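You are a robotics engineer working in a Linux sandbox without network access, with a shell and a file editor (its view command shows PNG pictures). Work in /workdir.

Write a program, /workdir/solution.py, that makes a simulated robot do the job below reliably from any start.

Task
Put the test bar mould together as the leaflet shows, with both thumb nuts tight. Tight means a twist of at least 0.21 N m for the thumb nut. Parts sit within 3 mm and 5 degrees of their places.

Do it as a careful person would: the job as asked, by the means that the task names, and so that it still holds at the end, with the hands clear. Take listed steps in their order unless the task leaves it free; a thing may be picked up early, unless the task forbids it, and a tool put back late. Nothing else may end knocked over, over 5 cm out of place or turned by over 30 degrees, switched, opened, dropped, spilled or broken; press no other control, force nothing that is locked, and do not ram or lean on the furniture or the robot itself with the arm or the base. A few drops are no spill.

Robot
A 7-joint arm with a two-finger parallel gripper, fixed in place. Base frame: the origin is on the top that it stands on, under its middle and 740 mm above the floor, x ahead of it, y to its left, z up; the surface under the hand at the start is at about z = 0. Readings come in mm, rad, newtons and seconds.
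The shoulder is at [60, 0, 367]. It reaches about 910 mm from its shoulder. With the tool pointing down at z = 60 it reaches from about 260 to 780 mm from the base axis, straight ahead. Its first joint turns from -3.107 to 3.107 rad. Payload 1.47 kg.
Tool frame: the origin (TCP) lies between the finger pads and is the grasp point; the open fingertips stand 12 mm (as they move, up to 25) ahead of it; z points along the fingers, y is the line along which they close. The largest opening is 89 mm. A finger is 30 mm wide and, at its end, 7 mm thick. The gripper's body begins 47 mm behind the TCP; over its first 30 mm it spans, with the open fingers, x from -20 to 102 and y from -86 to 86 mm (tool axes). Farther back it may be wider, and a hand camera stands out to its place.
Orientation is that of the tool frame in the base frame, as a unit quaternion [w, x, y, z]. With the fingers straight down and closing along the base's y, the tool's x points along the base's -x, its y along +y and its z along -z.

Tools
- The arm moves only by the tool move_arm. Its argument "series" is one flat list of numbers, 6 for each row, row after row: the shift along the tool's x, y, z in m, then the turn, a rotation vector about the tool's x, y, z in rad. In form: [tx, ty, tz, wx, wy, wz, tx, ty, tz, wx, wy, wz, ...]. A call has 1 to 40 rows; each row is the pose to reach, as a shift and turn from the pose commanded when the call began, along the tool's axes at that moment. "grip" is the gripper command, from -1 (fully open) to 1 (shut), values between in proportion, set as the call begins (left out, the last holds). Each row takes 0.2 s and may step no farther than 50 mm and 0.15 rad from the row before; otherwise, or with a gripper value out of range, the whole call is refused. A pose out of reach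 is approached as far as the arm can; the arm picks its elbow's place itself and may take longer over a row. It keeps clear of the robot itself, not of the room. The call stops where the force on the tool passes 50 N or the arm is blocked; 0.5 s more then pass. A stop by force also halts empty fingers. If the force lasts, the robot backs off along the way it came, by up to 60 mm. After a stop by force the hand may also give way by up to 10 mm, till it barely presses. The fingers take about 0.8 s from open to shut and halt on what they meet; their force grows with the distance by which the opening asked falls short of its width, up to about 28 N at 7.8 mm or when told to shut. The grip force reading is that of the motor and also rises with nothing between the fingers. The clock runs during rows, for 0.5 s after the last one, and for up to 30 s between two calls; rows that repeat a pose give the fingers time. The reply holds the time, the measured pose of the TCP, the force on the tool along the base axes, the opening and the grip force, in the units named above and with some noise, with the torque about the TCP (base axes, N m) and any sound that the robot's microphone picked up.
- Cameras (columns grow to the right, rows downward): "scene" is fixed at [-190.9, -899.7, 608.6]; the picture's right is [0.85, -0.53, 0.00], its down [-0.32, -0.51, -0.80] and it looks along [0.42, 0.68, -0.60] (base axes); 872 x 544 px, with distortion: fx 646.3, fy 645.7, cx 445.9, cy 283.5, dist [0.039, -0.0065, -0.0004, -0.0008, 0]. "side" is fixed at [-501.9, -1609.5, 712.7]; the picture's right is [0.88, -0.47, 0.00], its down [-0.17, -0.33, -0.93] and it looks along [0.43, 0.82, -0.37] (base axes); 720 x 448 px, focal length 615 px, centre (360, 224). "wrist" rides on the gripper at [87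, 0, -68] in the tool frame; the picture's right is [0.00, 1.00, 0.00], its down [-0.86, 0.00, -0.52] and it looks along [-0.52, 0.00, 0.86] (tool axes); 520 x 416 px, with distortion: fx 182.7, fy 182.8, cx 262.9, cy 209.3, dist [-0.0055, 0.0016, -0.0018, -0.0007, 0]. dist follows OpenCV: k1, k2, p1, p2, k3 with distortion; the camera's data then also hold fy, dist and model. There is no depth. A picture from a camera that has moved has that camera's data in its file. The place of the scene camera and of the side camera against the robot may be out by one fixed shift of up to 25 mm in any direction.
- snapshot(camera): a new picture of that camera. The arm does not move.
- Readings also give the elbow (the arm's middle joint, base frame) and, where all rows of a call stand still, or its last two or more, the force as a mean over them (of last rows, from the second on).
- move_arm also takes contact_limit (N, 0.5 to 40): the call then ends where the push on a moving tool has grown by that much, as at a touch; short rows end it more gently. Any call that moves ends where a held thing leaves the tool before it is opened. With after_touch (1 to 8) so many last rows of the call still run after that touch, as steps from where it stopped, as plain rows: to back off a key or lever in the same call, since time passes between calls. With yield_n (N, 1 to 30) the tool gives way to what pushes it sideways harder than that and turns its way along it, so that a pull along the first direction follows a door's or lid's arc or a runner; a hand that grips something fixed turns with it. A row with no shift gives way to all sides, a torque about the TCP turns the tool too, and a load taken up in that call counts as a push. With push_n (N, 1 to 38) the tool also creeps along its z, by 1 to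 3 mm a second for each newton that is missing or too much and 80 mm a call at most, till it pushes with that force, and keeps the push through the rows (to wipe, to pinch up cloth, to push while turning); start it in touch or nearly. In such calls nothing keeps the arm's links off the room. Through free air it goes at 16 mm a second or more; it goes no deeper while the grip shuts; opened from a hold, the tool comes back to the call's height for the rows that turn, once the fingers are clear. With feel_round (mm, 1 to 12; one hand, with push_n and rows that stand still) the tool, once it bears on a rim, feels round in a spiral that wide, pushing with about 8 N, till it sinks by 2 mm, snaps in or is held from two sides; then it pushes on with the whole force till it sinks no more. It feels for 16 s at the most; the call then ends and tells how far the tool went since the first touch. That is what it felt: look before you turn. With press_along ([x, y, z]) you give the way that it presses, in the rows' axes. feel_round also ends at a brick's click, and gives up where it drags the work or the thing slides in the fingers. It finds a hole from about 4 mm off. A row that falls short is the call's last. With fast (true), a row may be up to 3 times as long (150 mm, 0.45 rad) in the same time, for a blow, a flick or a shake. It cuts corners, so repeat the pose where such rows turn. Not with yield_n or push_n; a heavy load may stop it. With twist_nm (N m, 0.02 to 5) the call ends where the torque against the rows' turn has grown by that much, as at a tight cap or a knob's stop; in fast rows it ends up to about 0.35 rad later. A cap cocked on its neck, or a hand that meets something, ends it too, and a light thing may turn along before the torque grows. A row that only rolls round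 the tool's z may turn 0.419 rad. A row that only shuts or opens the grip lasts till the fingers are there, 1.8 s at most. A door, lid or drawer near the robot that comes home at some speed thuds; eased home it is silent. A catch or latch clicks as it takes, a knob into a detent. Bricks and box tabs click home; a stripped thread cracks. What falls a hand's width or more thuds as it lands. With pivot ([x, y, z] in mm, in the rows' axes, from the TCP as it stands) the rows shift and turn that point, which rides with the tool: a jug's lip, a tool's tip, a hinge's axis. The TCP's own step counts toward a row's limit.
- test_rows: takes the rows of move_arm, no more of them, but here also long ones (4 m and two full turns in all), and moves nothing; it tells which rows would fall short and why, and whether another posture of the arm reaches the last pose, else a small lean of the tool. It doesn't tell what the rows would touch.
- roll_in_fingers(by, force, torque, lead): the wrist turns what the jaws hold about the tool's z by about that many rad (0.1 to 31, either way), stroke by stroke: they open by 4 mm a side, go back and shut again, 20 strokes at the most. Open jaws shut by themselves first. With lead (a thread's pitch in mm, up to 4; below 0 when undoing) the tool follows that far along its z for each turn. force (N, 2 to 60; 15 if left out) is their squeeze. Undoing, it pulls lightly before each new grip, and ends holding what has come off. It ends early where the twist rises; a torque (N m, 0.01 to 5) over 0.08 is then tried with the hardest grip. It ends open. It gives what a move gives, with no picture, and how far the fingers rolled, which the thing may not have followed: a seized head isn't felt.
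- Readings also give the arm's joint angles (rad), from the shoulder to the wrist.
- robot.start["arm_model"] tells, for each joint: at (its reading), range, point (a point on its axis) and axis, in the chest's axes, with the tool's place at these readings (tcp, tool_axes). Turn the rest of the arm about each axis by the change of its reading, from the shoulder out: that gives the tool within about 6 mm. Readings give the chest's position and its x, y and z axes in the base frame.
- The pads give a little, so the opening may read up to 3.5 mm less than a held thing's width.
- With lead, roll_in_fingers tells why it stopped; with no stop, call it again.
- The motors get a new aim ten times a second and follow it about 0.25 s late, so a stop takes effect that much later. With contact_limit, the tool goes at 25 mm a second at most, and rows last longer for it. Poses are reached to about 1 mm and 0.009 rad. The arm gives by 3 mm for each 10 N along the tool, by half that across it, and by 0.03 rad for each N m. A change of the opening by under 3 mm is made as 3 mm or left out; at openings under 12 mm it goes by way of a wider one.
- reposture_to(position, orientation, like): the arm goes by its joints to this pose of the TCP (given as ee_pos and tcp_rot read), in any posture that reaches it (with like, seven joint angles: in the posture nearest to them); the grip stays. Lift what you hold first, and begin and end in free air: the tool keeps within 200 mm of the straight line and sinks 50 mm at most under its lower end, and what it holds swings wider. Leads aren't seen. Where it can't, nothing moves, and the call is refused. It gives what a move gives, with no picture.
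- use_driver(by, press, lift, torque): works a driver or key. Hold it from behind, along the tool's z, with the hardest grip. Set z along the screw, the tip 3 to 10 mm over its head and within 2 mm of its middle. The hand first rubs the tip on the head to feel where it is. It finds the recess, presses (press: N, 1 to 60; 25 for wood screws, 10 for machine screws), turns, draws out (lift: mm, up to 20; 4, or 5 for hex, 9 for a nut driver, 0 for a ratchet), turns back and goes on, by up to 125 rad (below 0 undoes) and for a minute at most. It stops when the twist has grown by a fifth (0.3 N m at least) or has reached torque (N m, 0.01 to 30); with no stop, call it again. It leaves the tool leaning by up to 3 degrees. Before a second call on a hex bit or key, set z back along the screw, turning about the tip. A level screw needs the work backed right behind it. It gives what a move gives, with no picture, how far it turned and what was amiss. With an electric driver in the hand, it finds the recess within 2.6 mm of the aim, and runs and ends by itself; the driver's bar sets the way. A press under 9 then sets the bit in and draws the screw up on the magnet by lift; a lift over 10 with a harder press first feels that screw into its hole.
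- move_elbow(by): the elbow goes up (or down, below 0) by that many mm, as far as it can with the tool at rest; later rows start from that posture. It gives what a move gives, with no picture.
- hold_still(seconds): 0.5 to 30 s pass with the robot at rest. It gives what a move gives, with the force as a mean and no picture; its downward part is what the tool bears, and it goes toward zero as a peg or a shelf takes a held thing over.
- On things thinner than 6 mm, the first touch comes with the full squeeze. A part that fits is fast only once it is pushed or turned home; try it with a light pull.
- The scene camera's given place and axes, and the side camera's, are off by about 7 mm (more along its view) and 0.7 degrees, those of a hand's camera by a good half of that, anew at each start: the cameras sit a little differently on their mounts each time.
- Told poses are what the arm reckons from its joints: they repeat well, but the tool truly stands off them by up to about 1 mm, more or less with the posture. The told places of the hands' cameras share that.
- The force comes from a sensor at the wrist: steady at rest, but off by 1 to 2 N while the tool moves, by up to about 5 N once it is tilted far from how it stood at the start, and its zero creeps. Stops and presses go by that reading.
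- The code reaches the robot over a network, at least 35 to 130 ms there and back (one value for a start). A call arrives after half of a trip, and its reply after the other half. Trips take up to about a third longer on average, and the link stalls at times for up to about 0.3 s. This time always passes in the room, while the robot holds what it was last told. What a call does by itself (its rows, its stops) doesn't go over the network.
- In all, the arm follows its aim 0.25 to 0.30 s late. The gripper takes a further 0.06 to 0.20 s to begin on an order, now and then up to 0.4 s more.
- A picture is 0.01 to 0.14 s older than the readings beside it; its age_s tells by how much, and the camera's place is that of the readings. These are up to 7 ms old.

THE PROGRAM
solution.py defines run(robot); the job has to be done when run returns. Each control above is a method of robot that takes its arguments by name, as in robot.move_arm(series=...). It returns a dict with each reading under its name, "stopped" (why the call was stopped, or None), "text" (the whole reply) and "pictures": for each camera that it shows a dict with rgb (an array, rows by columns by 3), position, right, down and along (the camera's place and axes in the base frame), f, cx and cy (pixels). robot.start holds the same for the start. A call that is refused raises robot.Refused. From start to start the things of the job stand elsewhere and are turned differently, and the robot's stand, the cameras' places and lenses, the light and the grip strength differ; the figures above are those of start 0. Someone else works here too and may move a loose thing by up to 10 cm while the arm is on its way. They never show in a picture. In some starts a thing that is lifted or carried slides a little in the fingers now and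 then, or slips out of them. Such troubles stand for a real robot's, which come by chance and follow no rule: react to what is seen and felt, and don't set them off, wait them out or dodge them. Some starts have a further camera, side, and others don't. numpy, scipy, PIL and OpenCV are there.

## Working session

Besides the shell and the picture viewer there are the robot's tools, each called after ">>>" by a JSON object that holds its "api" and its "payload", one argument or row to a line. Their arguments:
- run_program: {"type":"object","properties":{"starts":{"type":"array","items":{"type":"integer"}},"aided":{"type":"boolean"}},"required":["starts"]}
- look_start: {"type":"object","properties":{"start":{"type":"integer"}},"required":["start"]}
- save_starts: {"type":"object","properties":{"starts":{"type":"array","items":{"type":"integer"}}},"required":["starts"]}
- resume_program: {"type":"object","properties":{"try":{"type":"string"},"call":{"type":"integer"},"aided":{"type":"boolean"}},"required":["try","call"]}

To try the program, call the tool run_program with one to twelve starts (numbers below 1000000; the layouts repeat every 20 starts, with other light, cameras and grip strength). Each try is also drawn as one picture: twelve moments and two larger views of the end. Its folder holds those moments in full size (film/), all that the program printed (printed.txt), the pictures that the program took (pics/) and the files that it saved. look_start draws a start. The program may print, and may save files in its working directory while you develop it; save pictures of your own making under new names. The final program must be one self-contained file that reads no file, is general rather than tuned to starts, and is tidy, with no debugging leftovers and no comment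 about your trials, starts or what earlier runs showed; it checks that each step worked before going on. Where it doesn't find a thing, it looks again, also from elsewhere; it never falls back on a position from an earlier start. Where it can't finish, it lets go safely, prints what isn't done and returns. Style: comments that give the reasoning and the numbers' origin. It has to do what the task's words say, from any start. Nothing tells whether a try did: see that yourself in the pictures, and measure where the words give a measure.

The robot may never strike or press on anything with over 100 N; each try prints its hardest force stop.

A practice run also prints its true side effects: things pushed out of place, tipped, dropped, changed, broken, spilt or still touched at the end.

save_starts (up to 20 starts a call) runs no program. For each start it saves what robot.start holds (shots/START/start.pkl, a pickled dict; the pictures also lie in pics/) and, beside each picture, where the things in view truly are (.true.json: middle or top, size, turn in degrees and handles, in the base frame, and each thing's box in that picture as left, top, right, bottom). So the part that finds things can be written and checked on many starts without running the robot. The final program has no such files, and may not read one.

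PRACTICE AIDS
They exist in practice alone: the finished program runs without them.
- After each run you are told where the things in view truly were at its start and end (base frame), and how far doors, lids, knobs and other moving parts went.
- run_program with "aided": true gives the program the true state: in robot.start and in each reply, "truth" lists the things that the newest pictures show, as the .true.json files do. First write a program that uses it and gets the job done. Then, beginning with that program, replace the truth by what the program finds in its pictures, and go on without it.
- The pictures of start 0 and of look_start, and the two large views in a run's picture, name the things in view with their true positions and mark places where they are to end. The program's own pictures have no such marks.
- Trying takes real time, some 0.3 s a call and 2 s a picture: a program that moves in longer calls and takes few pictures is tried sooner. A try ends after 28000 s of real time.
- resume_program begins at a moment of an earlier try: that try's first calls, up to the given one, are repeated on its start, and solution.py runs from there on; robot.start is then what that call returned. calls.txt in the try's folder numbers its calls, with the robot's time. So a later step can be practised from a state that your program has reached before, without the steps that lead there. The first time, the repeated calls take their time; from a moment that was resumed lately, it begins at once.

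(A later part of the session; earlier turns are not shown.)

View /workdir/v/a.png

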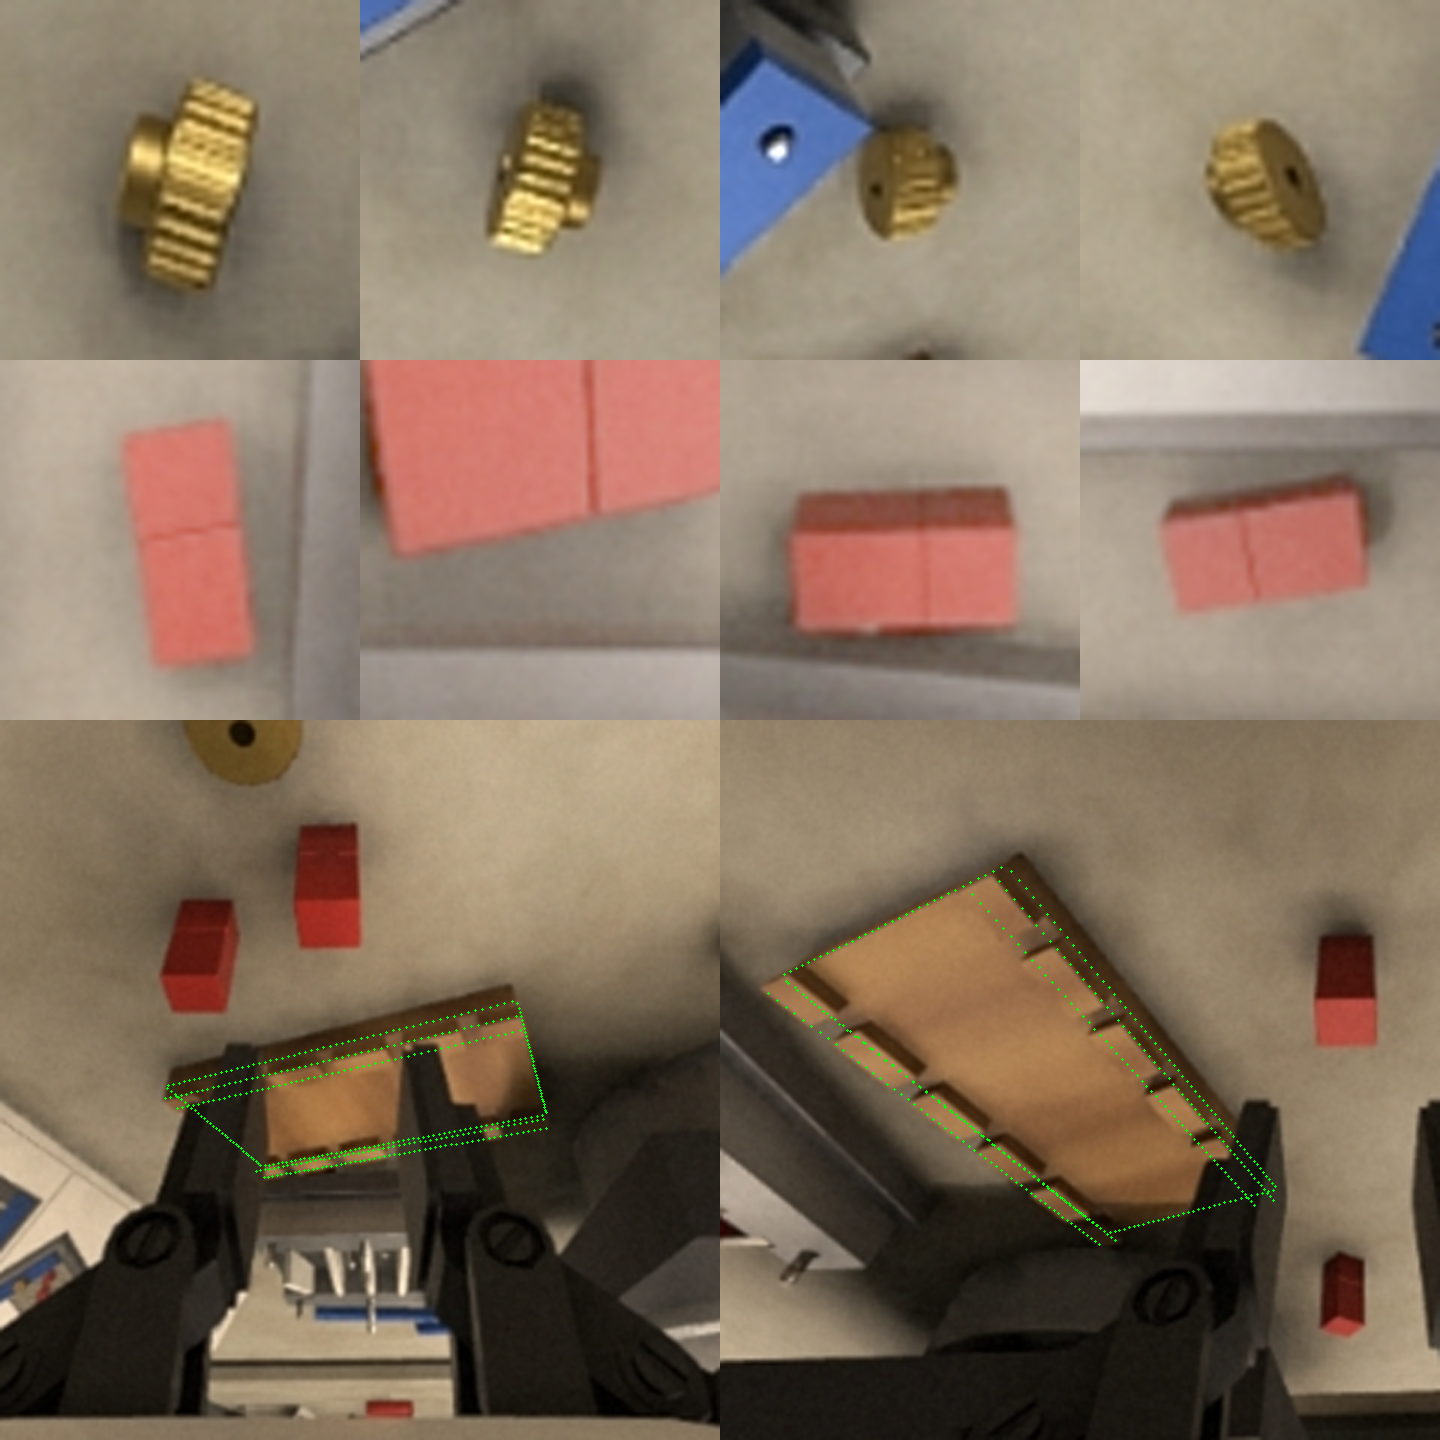

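```bash
cd /workdir; ls; wc -l src/*; cat build.sh; cat src/a_geom.py
```

```text
__pycache__
ba0.npy
ba0.py
ba1.py
ba2.py
bak
base1.py
build.sh
cam.py
core.py
dev_run.py
dev_survey.py
dev_x.py
fake.py
kin.py
lib0.py
mont.py
o1.txt
o2.txt
pics
pidx.py
runs
shots
solution.py
src
start0
t1.pkl
t1.py
t10.py
t11.py
t12.py
t13.py
t14.py
t15.py
t16.py
t17.py
t18.py
t19.py
t2.py
t20.py
t21.py
t22.py
t23.py
t24.py
t3.py
t4.py
t5.py
t6.py
t7.py
t8.py
t9.py
tab.py
v
  152 src/a_geom.py
  382 src/b_robot.py
  145 src/c_parts.py
  257 src/d_see.py
  273 src/e_scene.py
  135 src/f_plan.py
  390 src/g_job.py
 1734 total
#!/bin/bash
# usage: build.sh [-r TRY TIME] [extra dev files]   development build
R=""; if [ "$1" == "-r" ]; then R=$2; T=$3; shift 3; fi
cat src/[a-y]_*.py dev_run.py > solution.py
if [ -n "$R" ]; then python3 - "$R" "$T" >> solution.py <<'P'
import sys,base64,pickle,glob,numpy as np
r=glob.glob('runs/%s*'%sys.argv[1])[0]
print('STATE = %r'%base64.b64encode(open('%s/state_%s.pkl'%(r,sys.argv[2]),'rb').read()))
print('RANGE = %r'%np.array(pickle.load(open('shots/0/start.pkl','rb'))['arm_model']['range']).tolist())
print(r,[l.strip() for l in open(r+'/calls.txt') if abs(float(l.split()[1])-float(sys.argv[2]))<0.11],file=sys.stderr)
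P
fi
[ $# -gt 0 ] && cat "$@" >> solution.py; python3 -m py_compile solution.py && wc -l solution.py
"""Put the test bar mould together in the leaflet's order: end bars, dividers,
stop blocks, clamp straps, thumb nuts.

Every part is found in the hand camera's pictures by fitting its known edges.
Before a part goes in, it and the mould are measured in one picture, so the
errors of arm and camera cancel; it is then lowered under a force limit.
Lengths are in mm, angles in rad, poses are 4 x 4 matrices in the base frame.
"""
import collections
import contextlib
import copy
import heapq
import itertools
import math

import cv2
import numpy as np
from scipy.sparse import csr_matrix
from scipy.sparse.csgraph import dijkstra
from scipy.spatial import cKDTree
from scipy.spatial.distance import cdist
from scipy.spatial.transform import Rotation

PI = math.pi


class Setback(Exception):
    """A step did not work; it can be tried again after a new look."""


# ------------------------------------------------------------------ geometry

def pose(x=0.0, y=0.0, z=0.0, yaw=0.0):
    c, s = math.cos(yaw), math.sin(yaw)
    return np.array([[c, -s, 0, x], [s, c, 0, y], [0, 0, 1, z], [0, 0, 0, 1.0]])


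def twist(six):
    """The pose of a shift (first three) and a rotation vector (last three)."""
    out = np.eye(4)
    out[:3, :3] = Rotation.from_rotvec(six[3:]).as_matrix()
    out[:3, 3] = six[:3]
    return out


def untwist(frame):
    return np.r_[frame[:3, 3], Rotation.from_matrix(frame[:3, :3]).as_rotvec()]


def inverse(frame):
    return np.linalg.inv(frame)


def carry(frame, points):
    return np.asarray(points, float) @ frame[:3, :3].T + frame[:3, 3]


def shifted(frame, x=0.0, y=0.0, z=0.0):
    return pose(x, y, z) @ frame


def heading(frame):
    return math.atan2(frame[1, 0], frame[0, 0])


def levelled(frame):
    return pose(*frame[:3, 3], heading(frame))


def distance(a, b):
    return float(np.linalg.norm(a[:3, 3] - b[:3, 3]))


def angle_between(a, b):
    return float(np.linalg.norm(untwist(inverse(a) @ b)[3:]))


def blend(a, b, share):
    return a @ twist(untwist(inverse(a) @ b) * share)


def steps_through(poses, length, turn):
    """The poses after the first, with more between them, at most a length and a turn apart."""
    out = []
    for a, b in zip(poses, poses[1:]):
        count = max(1, math.ceil(max(distance(a, b) / length, angle_between(a, b) / turn)))
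        out += [blend(a, b, k / count) for k in range(1, count + 1)]
    return out


def pointing_down(x, y, z, yaw, pitch=0.0):
    """Tool pose with the camera towards yaw; pitch above 0 raises the camera
    and swings the fingertips to its side."""
    return pose(x, y, z, yaw) @ np.diag([1.0, -1, -1, 1]) @ twist([0, 0, 0, 0, pitch, 0])


def boxes(*spans):
    """Boxes (x0, x1, y0, y1, z0, z1) as matrices that map the cube [-1, 1]^3
    onto them, so that `frame @ boxes` moves them."""
    spans = np.array(spans, float).reshape(-1, 3, 2)
    out = np.tile(np.eye(4), (len(spans), 1, 1))
    out[:, range(3), range(3)] = np.abs(spans[..., 1] - spans[..., 0]) / 2
    out[:, :3, 3] = spans.mean(2)
    return out


def joined(*groups):
    return np.concatenate([boxes(), *groups])


def clearance(first, second, enough=30.0):
    """The least gap between two sets of boxes, by separating axes."""
    offset = first[:, None, :3, 3] - second[None, :, :3, 3]
    size_a, size_b = (np.linalg.norm(g[:, :3, :3], axis=(1, 2)) for g in (first, second))
    i, j = np.nonzero(np.linalg.norm(offset, axis=2) < size_a[:, None] + size_b + enough)
    if not len(i):
        return enough
    a, b = first[i, :3, :3].transpose(0, 2, 1), second[j, :3, :3].transpose(0, 2, 1)
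    axes = np.concatenate([a, b, np.cross(a[:, :, None], b[:, None]).reshape(-1, 9, 3) + 1e-9], 1)
    axes /= np.linalg.norm(axes, axis=2, keepdims=True)
    reach = np.abs(axes @ np.concatenate([a, b], 1).transpose(0, 2, 1)).sum(2)
    gaps = np.abs(axes @ offset[i, j][..., None])[..., 0] - reach
    return min(enough, float(gaps.max(1).min()))


def hidden(eye, points, solids, spare=1.5):
    """Which points lie behind a box; the last `spare` mm of a sight line are
    left out, so that a box does not hide its own visible edges."""
    if not len(solids) or not len(points):
        return np.zeros(len(points), bool)
    if len(points) > 2000:  # in pieces, to spare memory
        return np.concatenate([hidden(eye, points[k:k + 2000], solids, spare) for k in range(0, len(points), 2000)])
    to_cube = np.linalg.inv(solids)
    sight = points - eye
    start = (to_cube[:, :3, :3] @ eye + to_cube[:, :3, 3])[..., None]
    way = to_cube[:, :3, :3] @ sight.T + 1e-12
    low, high = (-0.995 - start) / way, (0.995 - start) / way
    enter, leave = np.minimum(low, high).max(1), np.maximum(low, high).min(1)
    return ((enter < leave) & (leave > 0) & (enter < 1 - spare / np.linalg.norm(sight, axis=1))).any(0)


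def lowest(solids):
    return float((solids[:, 2, 3] - np.abs(solids[:, 2, :3]).sum(1)).min())


def at_height(tool, carried, height):
    """The tool pose moved up or down till the lowest thing it carries is at a height."""
    return shifted(tool, z=height - lowest(tool @ carried))


def show(a): return '(%.1f,%.1f,%.1f|%.1f)' % (*a[:3, 3], math.degrees(heading(a)))  #dev
def six(a): return '[%.2f %.2f %.2f|%.3f %.3f %.3f]' % tuple(untwist(a))  #dev
```

```bash
cd /workdir; cat src/b_robot.py
```

```text
# ----------------------------------------------------------------- the robot

SHOULDER = np.array([60.0, 0.0, 367.0])
# Link lengths as robot.start["arm_model"] gives them: shoulder to elbow, elbow
# to wrist, wrist to TCP, each in the frame of the joint before it.
UPPER_ARM = np.array([52.5, 0.0, 293.0])
FOREARM = np.array([-77.5, 0.0, 342.5])
WRIST_TO_TCP = np.array([-76.0, 0.0, 247.0])
# The stand's slab overhangs the table, and a post rises from its back corner.
SLAB = boxes((-140, 139, -131, 218, 68, 100))
POST_AT = np.array([-105.0, 185.0])
FOREARM_BOX = boxes((-130, -25, -55, 55, 0, 392))
FULL_OPENING = 89.0


def tip_ahead(opening):
    """How far the fingertips stand ahead of the TCP: they swing on 55 mm links,
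    from 12 mm when fully open to 25 mm."""
    return math.sqrt(55 ** 2 - (opening / 2 - 9) ** 2) - 30.0


def hand_boxes(opening):
    """The gripper's outline in the tool frame, as test_rows reckons with it."""
    half, tip = opening / 2, tip_ahead(opening)
    spans = [(-24, 24, -52, 52, -72, -47), (-38, 38, -53, 53, -160, -72),    # body
             (-56, -38, -18, 18, -128, -72), (-48, 48, -48, 48, -295, -160),  # back box, wrist
             (68, 109, -16, 16, -105, -60), (38, 90, -8, 8, -130, -85)]       # camera, stalk
    for side in (-1, 1):
        spans += [(-15, 15, side * half, side * (half + 8), tip - 7, tip),
                  (-15, 15, side * half, side * (half + 13), -10, tip - 7),
                  (-15, 15, side * half, side * (half + 21), -20, -10),
                  (-17, 17, side * half * 0.8, side * (40 + 0.27 * opening), -30, -20),
                  (-17, 17, side * half * 0.6, side * (55 + 0.38 * opening), -100, -30)]
    return boxes(*spans)


def stand_boxes(tool):
    """The slab, and the arm's round column as a box that faces the tool."""
    towards = math.atan2(tool[1, 3], tool[0, 3] - SHOULDER[0])
    return joined(SLAB, pose(*SHOULDER[:2], 0, towards) @ boxes((-60, 66, -52, 52, 100, 440)))


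def about(axis, angles):
    """Rotation matrices about y (axis 1) or z (axis 2) for an array of angles."""
    angles = np.asarray(angles, float)
    i, j = (axis + 1) % 3, (axis + 2) % 3
    out = np.zeros(angles.shape + (3, 3))
    out[..., axis, axis] = 1
    out[..., i, i] = out[..., j, j] = np.cos(angles)
    out[..., j, i] = np.sin(angles)
    out[..., i, j] = -np.sin(angles)
    return out


def forward(q):
    """Poses of the tool and of the forearm (at the elbow) for rows of joint angles."""
    upper = about(2, q[:, 0]) @ about(1, q[:, 1]) @ about(2, q[:, 2])
    fore = upper @ about(1, q[:, 3])
    wrist = fore @ about(2, q[:, 4]) @ about(1, q[:, 5])
    tool, forearm = np.tile(np.eye(4), (2, len(q), 1, 1))
    forearm[:, :3, :3], forearm[:, :3, 3] = fore, SHOULDER + upper @ UPPER_ARM
    tool[:, :3, :3] = wrist @ about(2, q[:, 6] + PI)
    tool[:, :3, 3] = forearm[:, :3, 3] + fore @ FOREARM + wrist @ WRIST_TO_TCP
    return tool, forearm


def postures(tool, limits):
    """All postures that reach a tool pose, and a cost for each. The last joint
    is the free one: given its angle, the other six follow in closed form."""
    q7 = np.arange(limits[6, 0], limits[6, 1], 0.02)
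    wrist = tool[:3, :3] @ about(2, -q7 - PI)
    span = tool[:3, 3] - wrist @ WRIST_TO_TCP - SHOULDER
    upper_len, fore_len = np.linalg.norm(UPPER_ARM), np.linalg.norm(FOREARM)
    bend = ((span ** 2).sum(1) - upper_len ** 2 - fore_len ** 2) / (2 * upper_len * fore_len)
    q4 = np.arccos(np.clip(bend, -1, 1)) + math.acos(UPPER_ARM @ FOREARM / (upper_len * fore_len))
    in_fore = about(1, -q4) @ UPPER_ARM + FOREARM
    in_wrist = np.einsum('nij,ni->nj', wrist, span)
    sine = -in_wrist[:, 1] / in_fore[:, 0]
    real = (np.abs(bend) < 1) & (np.abs(sine) < 1)
    found = []
    for q5 in (np.arcsin(np.clip(sine, -1, 1)), PI - np.arcsin(np.clip(sine, -1, 1))):
        q6 = (np.arctan2(in_fore[:, 0] * np.cos(q5), in_fore[:, 2])
              - np.arctan2(in_wrist[:, 0], in_wrist[:, 2]))
        upper = wrist @ about(1, -q6) @ about(2, -q5) @ about(1, -q4)
        for sign in (1, -1):
            found.append(np.c_[np.arctan2(sign * upper[:, 1, 2], sign * upper[:, 0, 2]),
                               sign * np.arccos(np.clip(upper[:, 2, 2], -1, 1)),
                               np.arctan2(sign * upper[:, 2, 1], -sign * upper[:, 2, 0]),
                               q4, q5, q6, q7][real])
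    q = (np.concatenate(found) + PI) % (2 * PI) - PI
    room = np.minimum(q - limits[:, 0], limits[:, 1] - q)
    q, room = q[room.min(1) > 0.045], room[room.min(1) > 0.045]
    elbow = forward(q)[1][:, :3, 3]
    bulge = SHOULDER + 75 * np.c_[-np.sin(q[:, 0]), np.cos(q[:, 0]), np.zeros(len(q))]
    housing = carry(tool, [(0, 0, z) for z in (-130, -210, -290)])
    to_housing = np.linalg.norm(bulge[:, None] - housing, axis=2).min(1)
    # Wanted: room in every joint, little twist, the shoulder's bulge away from the
    # wrist, and the elbow high, clear of the post and not swung back (a wall may be near).
    cost = (np.maximum(0, 1 - room / [0.3, 0.3, 0.3, 0.15, 0.3, 0.3, 0.35]) ** 2 @ [3, 3, 3, 10, 3, 3, 3]
            + 0.5 * q[:, 2] ** 2 + 0.08 * q[:, 4] ** 2 + (np.maximum(0, 180 - to_housing) / 22) ** 2
            + (np.maximum(0, 430 - elbow[:, 2]) / 70) ** 2
            + (np.maximum(0, 190 - np.linalg.norm(elbow[:, :2] - POST_AT, axis=1)) / 40) ** 2
            + 3 * np.maximum(0, -q[:, 1] - 0.5) ** 2 + 4 * np.maximum(0, 0.45 - q[:, 3]) + 1.5 * (q[:, 5] < 0))
    usable = cost < cost.min(initial=math.inf) + 15
    return q[usable], cost[usable]


def postures_along(tools, limits):
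    """The postures for the first of some tool poses, each with the highest cost that
    it meets in going straight on through the others. On a straight line the robot
    moves its joints as little as it can, so each step leads to the nearest posture."""
    first, cost = postures(tools[0], limits)
    q = first
    for tool in steps_through(tools, 28, 0.4):
        further, strain = postures(tool, limits)
        if not len(further) or not len(first):
            return first[:0], cost[:0]
        leaps = cdist(q, further)
        nearest = leaps.argmin(1)
        # A leap means a singular posture or a joint at its end.
        q, cost = further[nearest], np.maximum(cost, strain[nearest] + (np.maximum(0, leaps.min(1) - 0.45) / 0.18) ** 2)
    return first, cost


def sweep(start, end):
    return np.linspace(start, end, int(np.abs(end - start).max() / 0.08) + 3)


def thinned(q, cost, spacing, most):
    """The cheapest of some postures that lie a spacing apart, and their costs."""
    chosen, left = [], cost.copy()
    while len(chosen) < most and (left < math.inf).any():
        chosen.append(left.argmin())
        left[np.abs(q - q[chosen[-1]]).max(1) < spacing] = math.inf
    return q[chosen], cost[chosen]


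class Trip:
    """Finds a way through free air, as joint sweeps from posture to posture. Close to
    its column the arm is folded tight and can't turn the wrist over, so the way may
    have to lead out and back. In case a load slips, it is kept level, low and over the table."""

    # What a radian of each joint counts for in a way's length.
    WEIGHTS = np.array([1.2, 1.2, 0.8, 1.0, 0.7, 0.8, 0.4])

    def __init__(self, arm, obstacles):
        self.arm, self.obstacles, self.carried, self.loaded = arm, obstacles, arm.carried(), len(arm.load) > 0
        self.refused, self.random = np.zeros((0, 7)), np.random.default_rng(0)

    def gap(self, tool):
        return clearance(tool @ self.carried, joined(self.obstacles, stand_boxes(tool)), 12)

    def overhang(self, tool):
        """How far the tool is outside the area that is known to be table."""
        return -cv2.pointPolygonTest(self.arm.table, tool[:2, 3].tolist(), True) if self.loaded else 0

    def clear(self, tools):
        """Whether a path of tool poses keeps 8 mm off everything, or as far as at its
        ends. From an end that seems to be inside something, it has 40 mm to get out."""
        needs = np.full(len(tools), 8.0)
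        for end in tools[[0, -1]]:
            gap, away = self.gap(end), np.linalg.norm(tools[:, :3, 3] - end[:3, 3], axis=1)
            needs = np.minimum(needs, gap - 1 + max(0, -gap) * away / 40)
        return all(self.gap(tool) > need for tool, need in zip(tools[1:-1], needs[1:-1]))

    def passable(self, start, end):
        path = sweep(start, end)
        tools, forearms = forward(path)
        lean, height = np.arccos(np.clip(-tools[:, 2, 2], -1, 1)), tools[:, 2, 3]
        overhang = np.maximum(0, [self.overhang(tool) for tool in tools])
        limits = (0.2, 40, 20) if self.loaded else (0.7, 200, 1)
        return (all(values.max() < values[[0, -1]].max() + limit for values, limit in zip((lean, height, overhang), limits))
                and cdist(path[1:], self.refused, "chebyshev").min(initial=1) > 0.15
                and clearance(forearms @ FOREARM_BOX, self.obstacles, 1) > 0 and self.clear(tools))

    def stations(self, goal, count, spread):
        """Postures scattered round the way to a goal, and their costs."""
        ends = [self.arm.aim, goal]
        tilts = [inverse(levelled(end)) @ end for end in ends]
        polar = np.array([(math.hypot(x, y), math.atan2(y, x), lowest(end @ self.carried))
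                          for end in ends for x, y in [end[:2, 3] - SHOULDER[:2]]])
        for share, yaw, noise in zip(*self.random.random((2, count)), self.random.normal(0, spread, (count, 3))):
            radius, bearing, height = (1 - share) * polar[0] + share * polar[1]
            place = pose(*SHOULDER[:2], 0, bearing) @ pose(radius + noise[0] + spread / 2, noise[1], 0, 2 * PI * yaw)
            lift = abs(noise[2]) / (4 if self.loaded else 1)
            tool = at_height(place @ blend(*tilts, share), self.carried, height + lift)
            if self.overhang(tool) < 20 and self.gap(tool) > 10:
                q, cost = thinned(*postures(tool, self.arm.limits), 0.6, 8)
                yield from zip(q, cost + self.loaded * lift / 15)

    def shortest(self, q, cost, ends):
        """The best path from the first of some postures to one of the next `ends`, or
        None. A sweep between neighbours is checked only when a path needs it."""
        near = cKDTree(q * self.WEIGHTS).query(q * self.WEIGHTS, min(22, len(q)))[1]
        pairs = np.vstack([np.c_[np.repeat(near[:, 0], near.shape[1]), near.ravel()], [(0, k + 1) for k in range(ends)]])
        first, second = np.unique(np.sort(pairs), axis=0).T
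        lengths = 0.1 + np.linalg.norm((q[first] - q[second]) * self.WEIGHTS, axis=1) * (1 + 0.1 * (cost[first] + cost[second]))
        graph, passed = csr_matrix((lengths, (first, second)), (len(q), len(q))), set()
        for _ in range(200):
            totals, before = dijkstra(graph, directed=False, indices=0, return_predecessors=True)
            path = [1 + np.argmin((totals + 2 * cost)[1:ends + 1])]
            if totals[path[0]] == math.inf:
                break
            while path[0]:
                path.insert(0, before[path[0]])
            for edge in (tuple(sorted(pair)) for pair in zip(path, path[1:])):
                if edge not in passed and not self.passable(*q[list(edge)]):
                    graph[edge] = math.inf
                    break
                passed.add(edge)
            else:
                return list(q[path])
        return None

    def plan(self, line):
        """The postures to go through to the start of a line of poses, or None. The
        search begins with direct sweeps to the best postures, and widens."""
        ends, strain = self.arm.choices(line)
        strain[cdist(ends, self.refused, "chebyshev").min(1, initial=1) < 0.2] = math.inf
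        ends, strain = thinned(ends, strain, 0.35, 16)
        stations = []
        for count, spread, leeway in ((0, 0, 0.7), (80, 35, 1.5), (160, 70, 3), (320, 120, 6)) if len(ends) else ():
            stations += self.stations(line[0], count, spread)
            good = [pair for pair in zip(ends, strain) if pair[1] < strain[0] + leeway]
            path = self.shortest(*map(np.array, zip((self.arm.joints, 0.0), *good, *stations)), len(good))
            if path:
                # Corners are cut where a longer sweep is clear too.
                kept = [0]
                while kept[-1] < len(path) - 1:
                    kept.append(next(k for k in range(len(path) - 1, 0, -1)
                                     if k == kept[-1] + 1 or self.passable(path[kept[-1]], path[k])))
                if count: print('trip', count, len(path), len(kept), '%.1f' % (strain[np.abs(ends - path[-1]).sum(1).argmin()] - strain[0]))  #dev
                return [path[k] for k in kept[1:]]
        return None


class Arm:
    """Moves in the base frame. `aim` is the pose last commanded, `tool` the one read,
    `load` the boxes of what is held, in the tool frame. `shunned` lists postures
    from which the arm could not go on. `table` is the outline of what is known to be table."""

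    def __init__(self, robot):
        self.robot = robot
        self.limits = np.array(robot.start["arm_model"]["range"], float)
        self.read(robot.start)
        self.aim, self.load, self.shunned, self.table = self.tool, boxes(), [], None

    def read(self, reply):
        self.tool = np.eye(4)
        self.tool[:3, :3] = Rotation.from_quat(np.roll(reply["tcp_rot"], -1)).as_matrix()
        self.tool[:3, 3] = reply["ee_pos"]
        self.joints = np.array(reply["joint angles"], float)
        self.force = np.array(reply["force"], float)
        self.torque = np.array(reply["torque"], float)
        self.opening = reply["finger_gap"]
        self.stopped = reply["stopped"]
        self.text = reply["text"]  #dev

    def carried(self):
        return joined(hand_boxes(self.opening), self.load)

    def series(self, rows):
        units = [1e-3, 1e-3, 1e-3, 1, 1, 1]
        return [float(v) for row in rows for v in untwist(inverse(self.aim) @ row) * units]

    def move(self, *goals, step=30.0, turn=0.13, opening=None, **options):
        """Straight lines through the goals, a step or a turn every 0.2 s; True if
        nothing stopped the call."""
        rows = steps_through([self.aim, *goals], step, turn)
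        if opening is not None:
            options["grip"] = float(np.clip(1 - 2 * opening / FULL_OPENING, -1, 1))
        # A call's rows are turns from its start, which have to keep under half a turn.
        most = min(36, int(3.1 / turn))
        while rows:
            now, rows = rows[:most], rows[most:]
            self.read(self.robot.move_arm(series=self.series(now), **options))
            if self.stopped:
                self.aim = self.aim_after_stop(now[-1])
                return False
            self.aim = now[-1]
            # A row that falls short ends the call without a stop.
            if distance(self.aim, self.tool) > 6 or angle_between(self.aim, self.tool) > 0.05:
                print('SHORT', self.joints.round(2), self.text[self.text.find('elbow') + 27:][:150])  #dev
                self.aim = self.tool
                self.shunned.append(self.joints)
                raise Setback("the arm fell short of a pose")
        return True

    def aim_after_stop(self, goal):
        way = goal[:3, 3] - self.aim[:3, 3]
        if "row's line" not in self.stopped or np.linalg.norm(way) < 0.01:
            return self.tool
        return blend(self.aim, goal, way @ (self.tool[:3, 3] - self.aim[:3, 3]) / (way @ way))

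    def grip(self, opening):
        self.move(self.aim, opening=opening)

    def feel(self, radius, push):
        """Press straight down and feel round for a hole."""
        self.read(self.robot.move_arm(series=[0.0] * 18, push_n=push, feel_round=radius,
                                      press_along=(-self.aim[2, :3]).tolist()))
        self.aim = self.tool

    def strain(self, *tools):
        """The cost of the best posture for going straight through some poses;
        infinite if one is out of reach."""
        return postures_along(tools, self.limits)[1].min(initial=math.inf)

    def verdict(self, *goals):
        return self.robot.test_rows(series=self.series(goals))["text"]

    def can_move(self, *goals):
        """The robot's own word on whether it gets there in straight lines."""
        return "every row is in reach" in self.verdict(*goals)

    def allows(self, tool):
        """Its word on whether some posture holds this pose clear of itself."""
        verdict = self.verdict(tool)
        return "every row is in reach" in verdict or "another posture" in verdict

    def choices(self, line):
        """The postures to begin a line of poses with, and their costs."""
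        q, cost = postures_along(line, self.limits)
        for joints in self.shunned:
            cost[np.abs(q - joints)[:, :6].max(1) < 0.6] += 6
        return q, cost

    def travel(self, obstacles, goal, *onward):
        """Go through free air, and arrive in a posture from which the arm can go
        straight on through the onward poses."""
        line, trip = [goal, *onward], Trip(self, obstacles)
        q, cost = self.choices(line)
        # A short way is gone straight, if the present posture is about as good as any.
        if (len(q) and distance(self.aim, goal) < 60 and angle_between(self.aim, goal) < 0.2
                and cost[np.linalg.norm(q - self.joints, axis=1).argmin()] < cost.min() + 2 and self.slide(trip, line)):
            return
        for _ in range(8):
            path = trip.plan(line)
            if path is None:
                break
            if all(self.follow(trip, posture) for posture in path):
                if not onward or self.can_move(*onward):
                    return
                print('SHUN', self.joints.round(1), self.verdict(*onward)[30:130])  #dev
                self.shunned.append(self.joints)
                trip.refused = np.vstack([trip.refused, path[-1]])
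            elif distance(self.aim, goal) < 120 and self.slide(trip, line):
                return
        print('joints', self.joints.round(2))  #dev
        raise Setback("no clear way to %s" % goal[:3, 3].round())

    def slide(self, trip, line):
        """Go straight to the start of a line, if that is clear and the robot says that it can go on."""
        tools = np.array([blend(self.aim, line[0], share) for share in np.linspace(0, 1, 9)])
        return trip.clear(tools) and self.can_move(*line) and self.move(line[0])

    def follow(self, trip, posture):
        """Sweep to a posture in pieces, so that the robot keeps to the way that was
        checked; False if it refuses one. With a load, it takes no piece that tips
        the tool by over 0.35 rad."""
        path = sweep(self.joints, posture)
        tools = forward(path)[0]
        tipping = np.linalg.norm(np.diff(tools[:, 2, :3], axis=0), axis=1)
        pace = np.abs((path[1] - path[0]) * Trip.WEIGHTS).max() / (0.6 if trip.loaded else 1.5)
        progress = np.cumsum(np.maximum(tipping / 0.3, pace))
        count = math.ceil(progress[-1])
        for k in [*np.searchsorted(progress, progress[-1] * np.arange(1, count) / count) + 1, -1]:
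            try:
                self.go(tools[k], path[k])
            except self.robot.Refused:
                trip.refused = np.vstack([trip.refused, path[k]])
                return False
        return True

    def go(self, goal, posture):
        turn = np.roll(Rotation.from_matrix(goal[:3, :3]).as_quat(), 1)
        self.read(self.robot.reposture_to(position=goal[:3, 3].tolist(), orientation=turn.tolist(),
                                          like=posture.tolist()))
        self.aim = self.tool if self.stopped else goal
        if self.stopped:
            raise Setback("stopped on the way: %s" % self.stopped)
```

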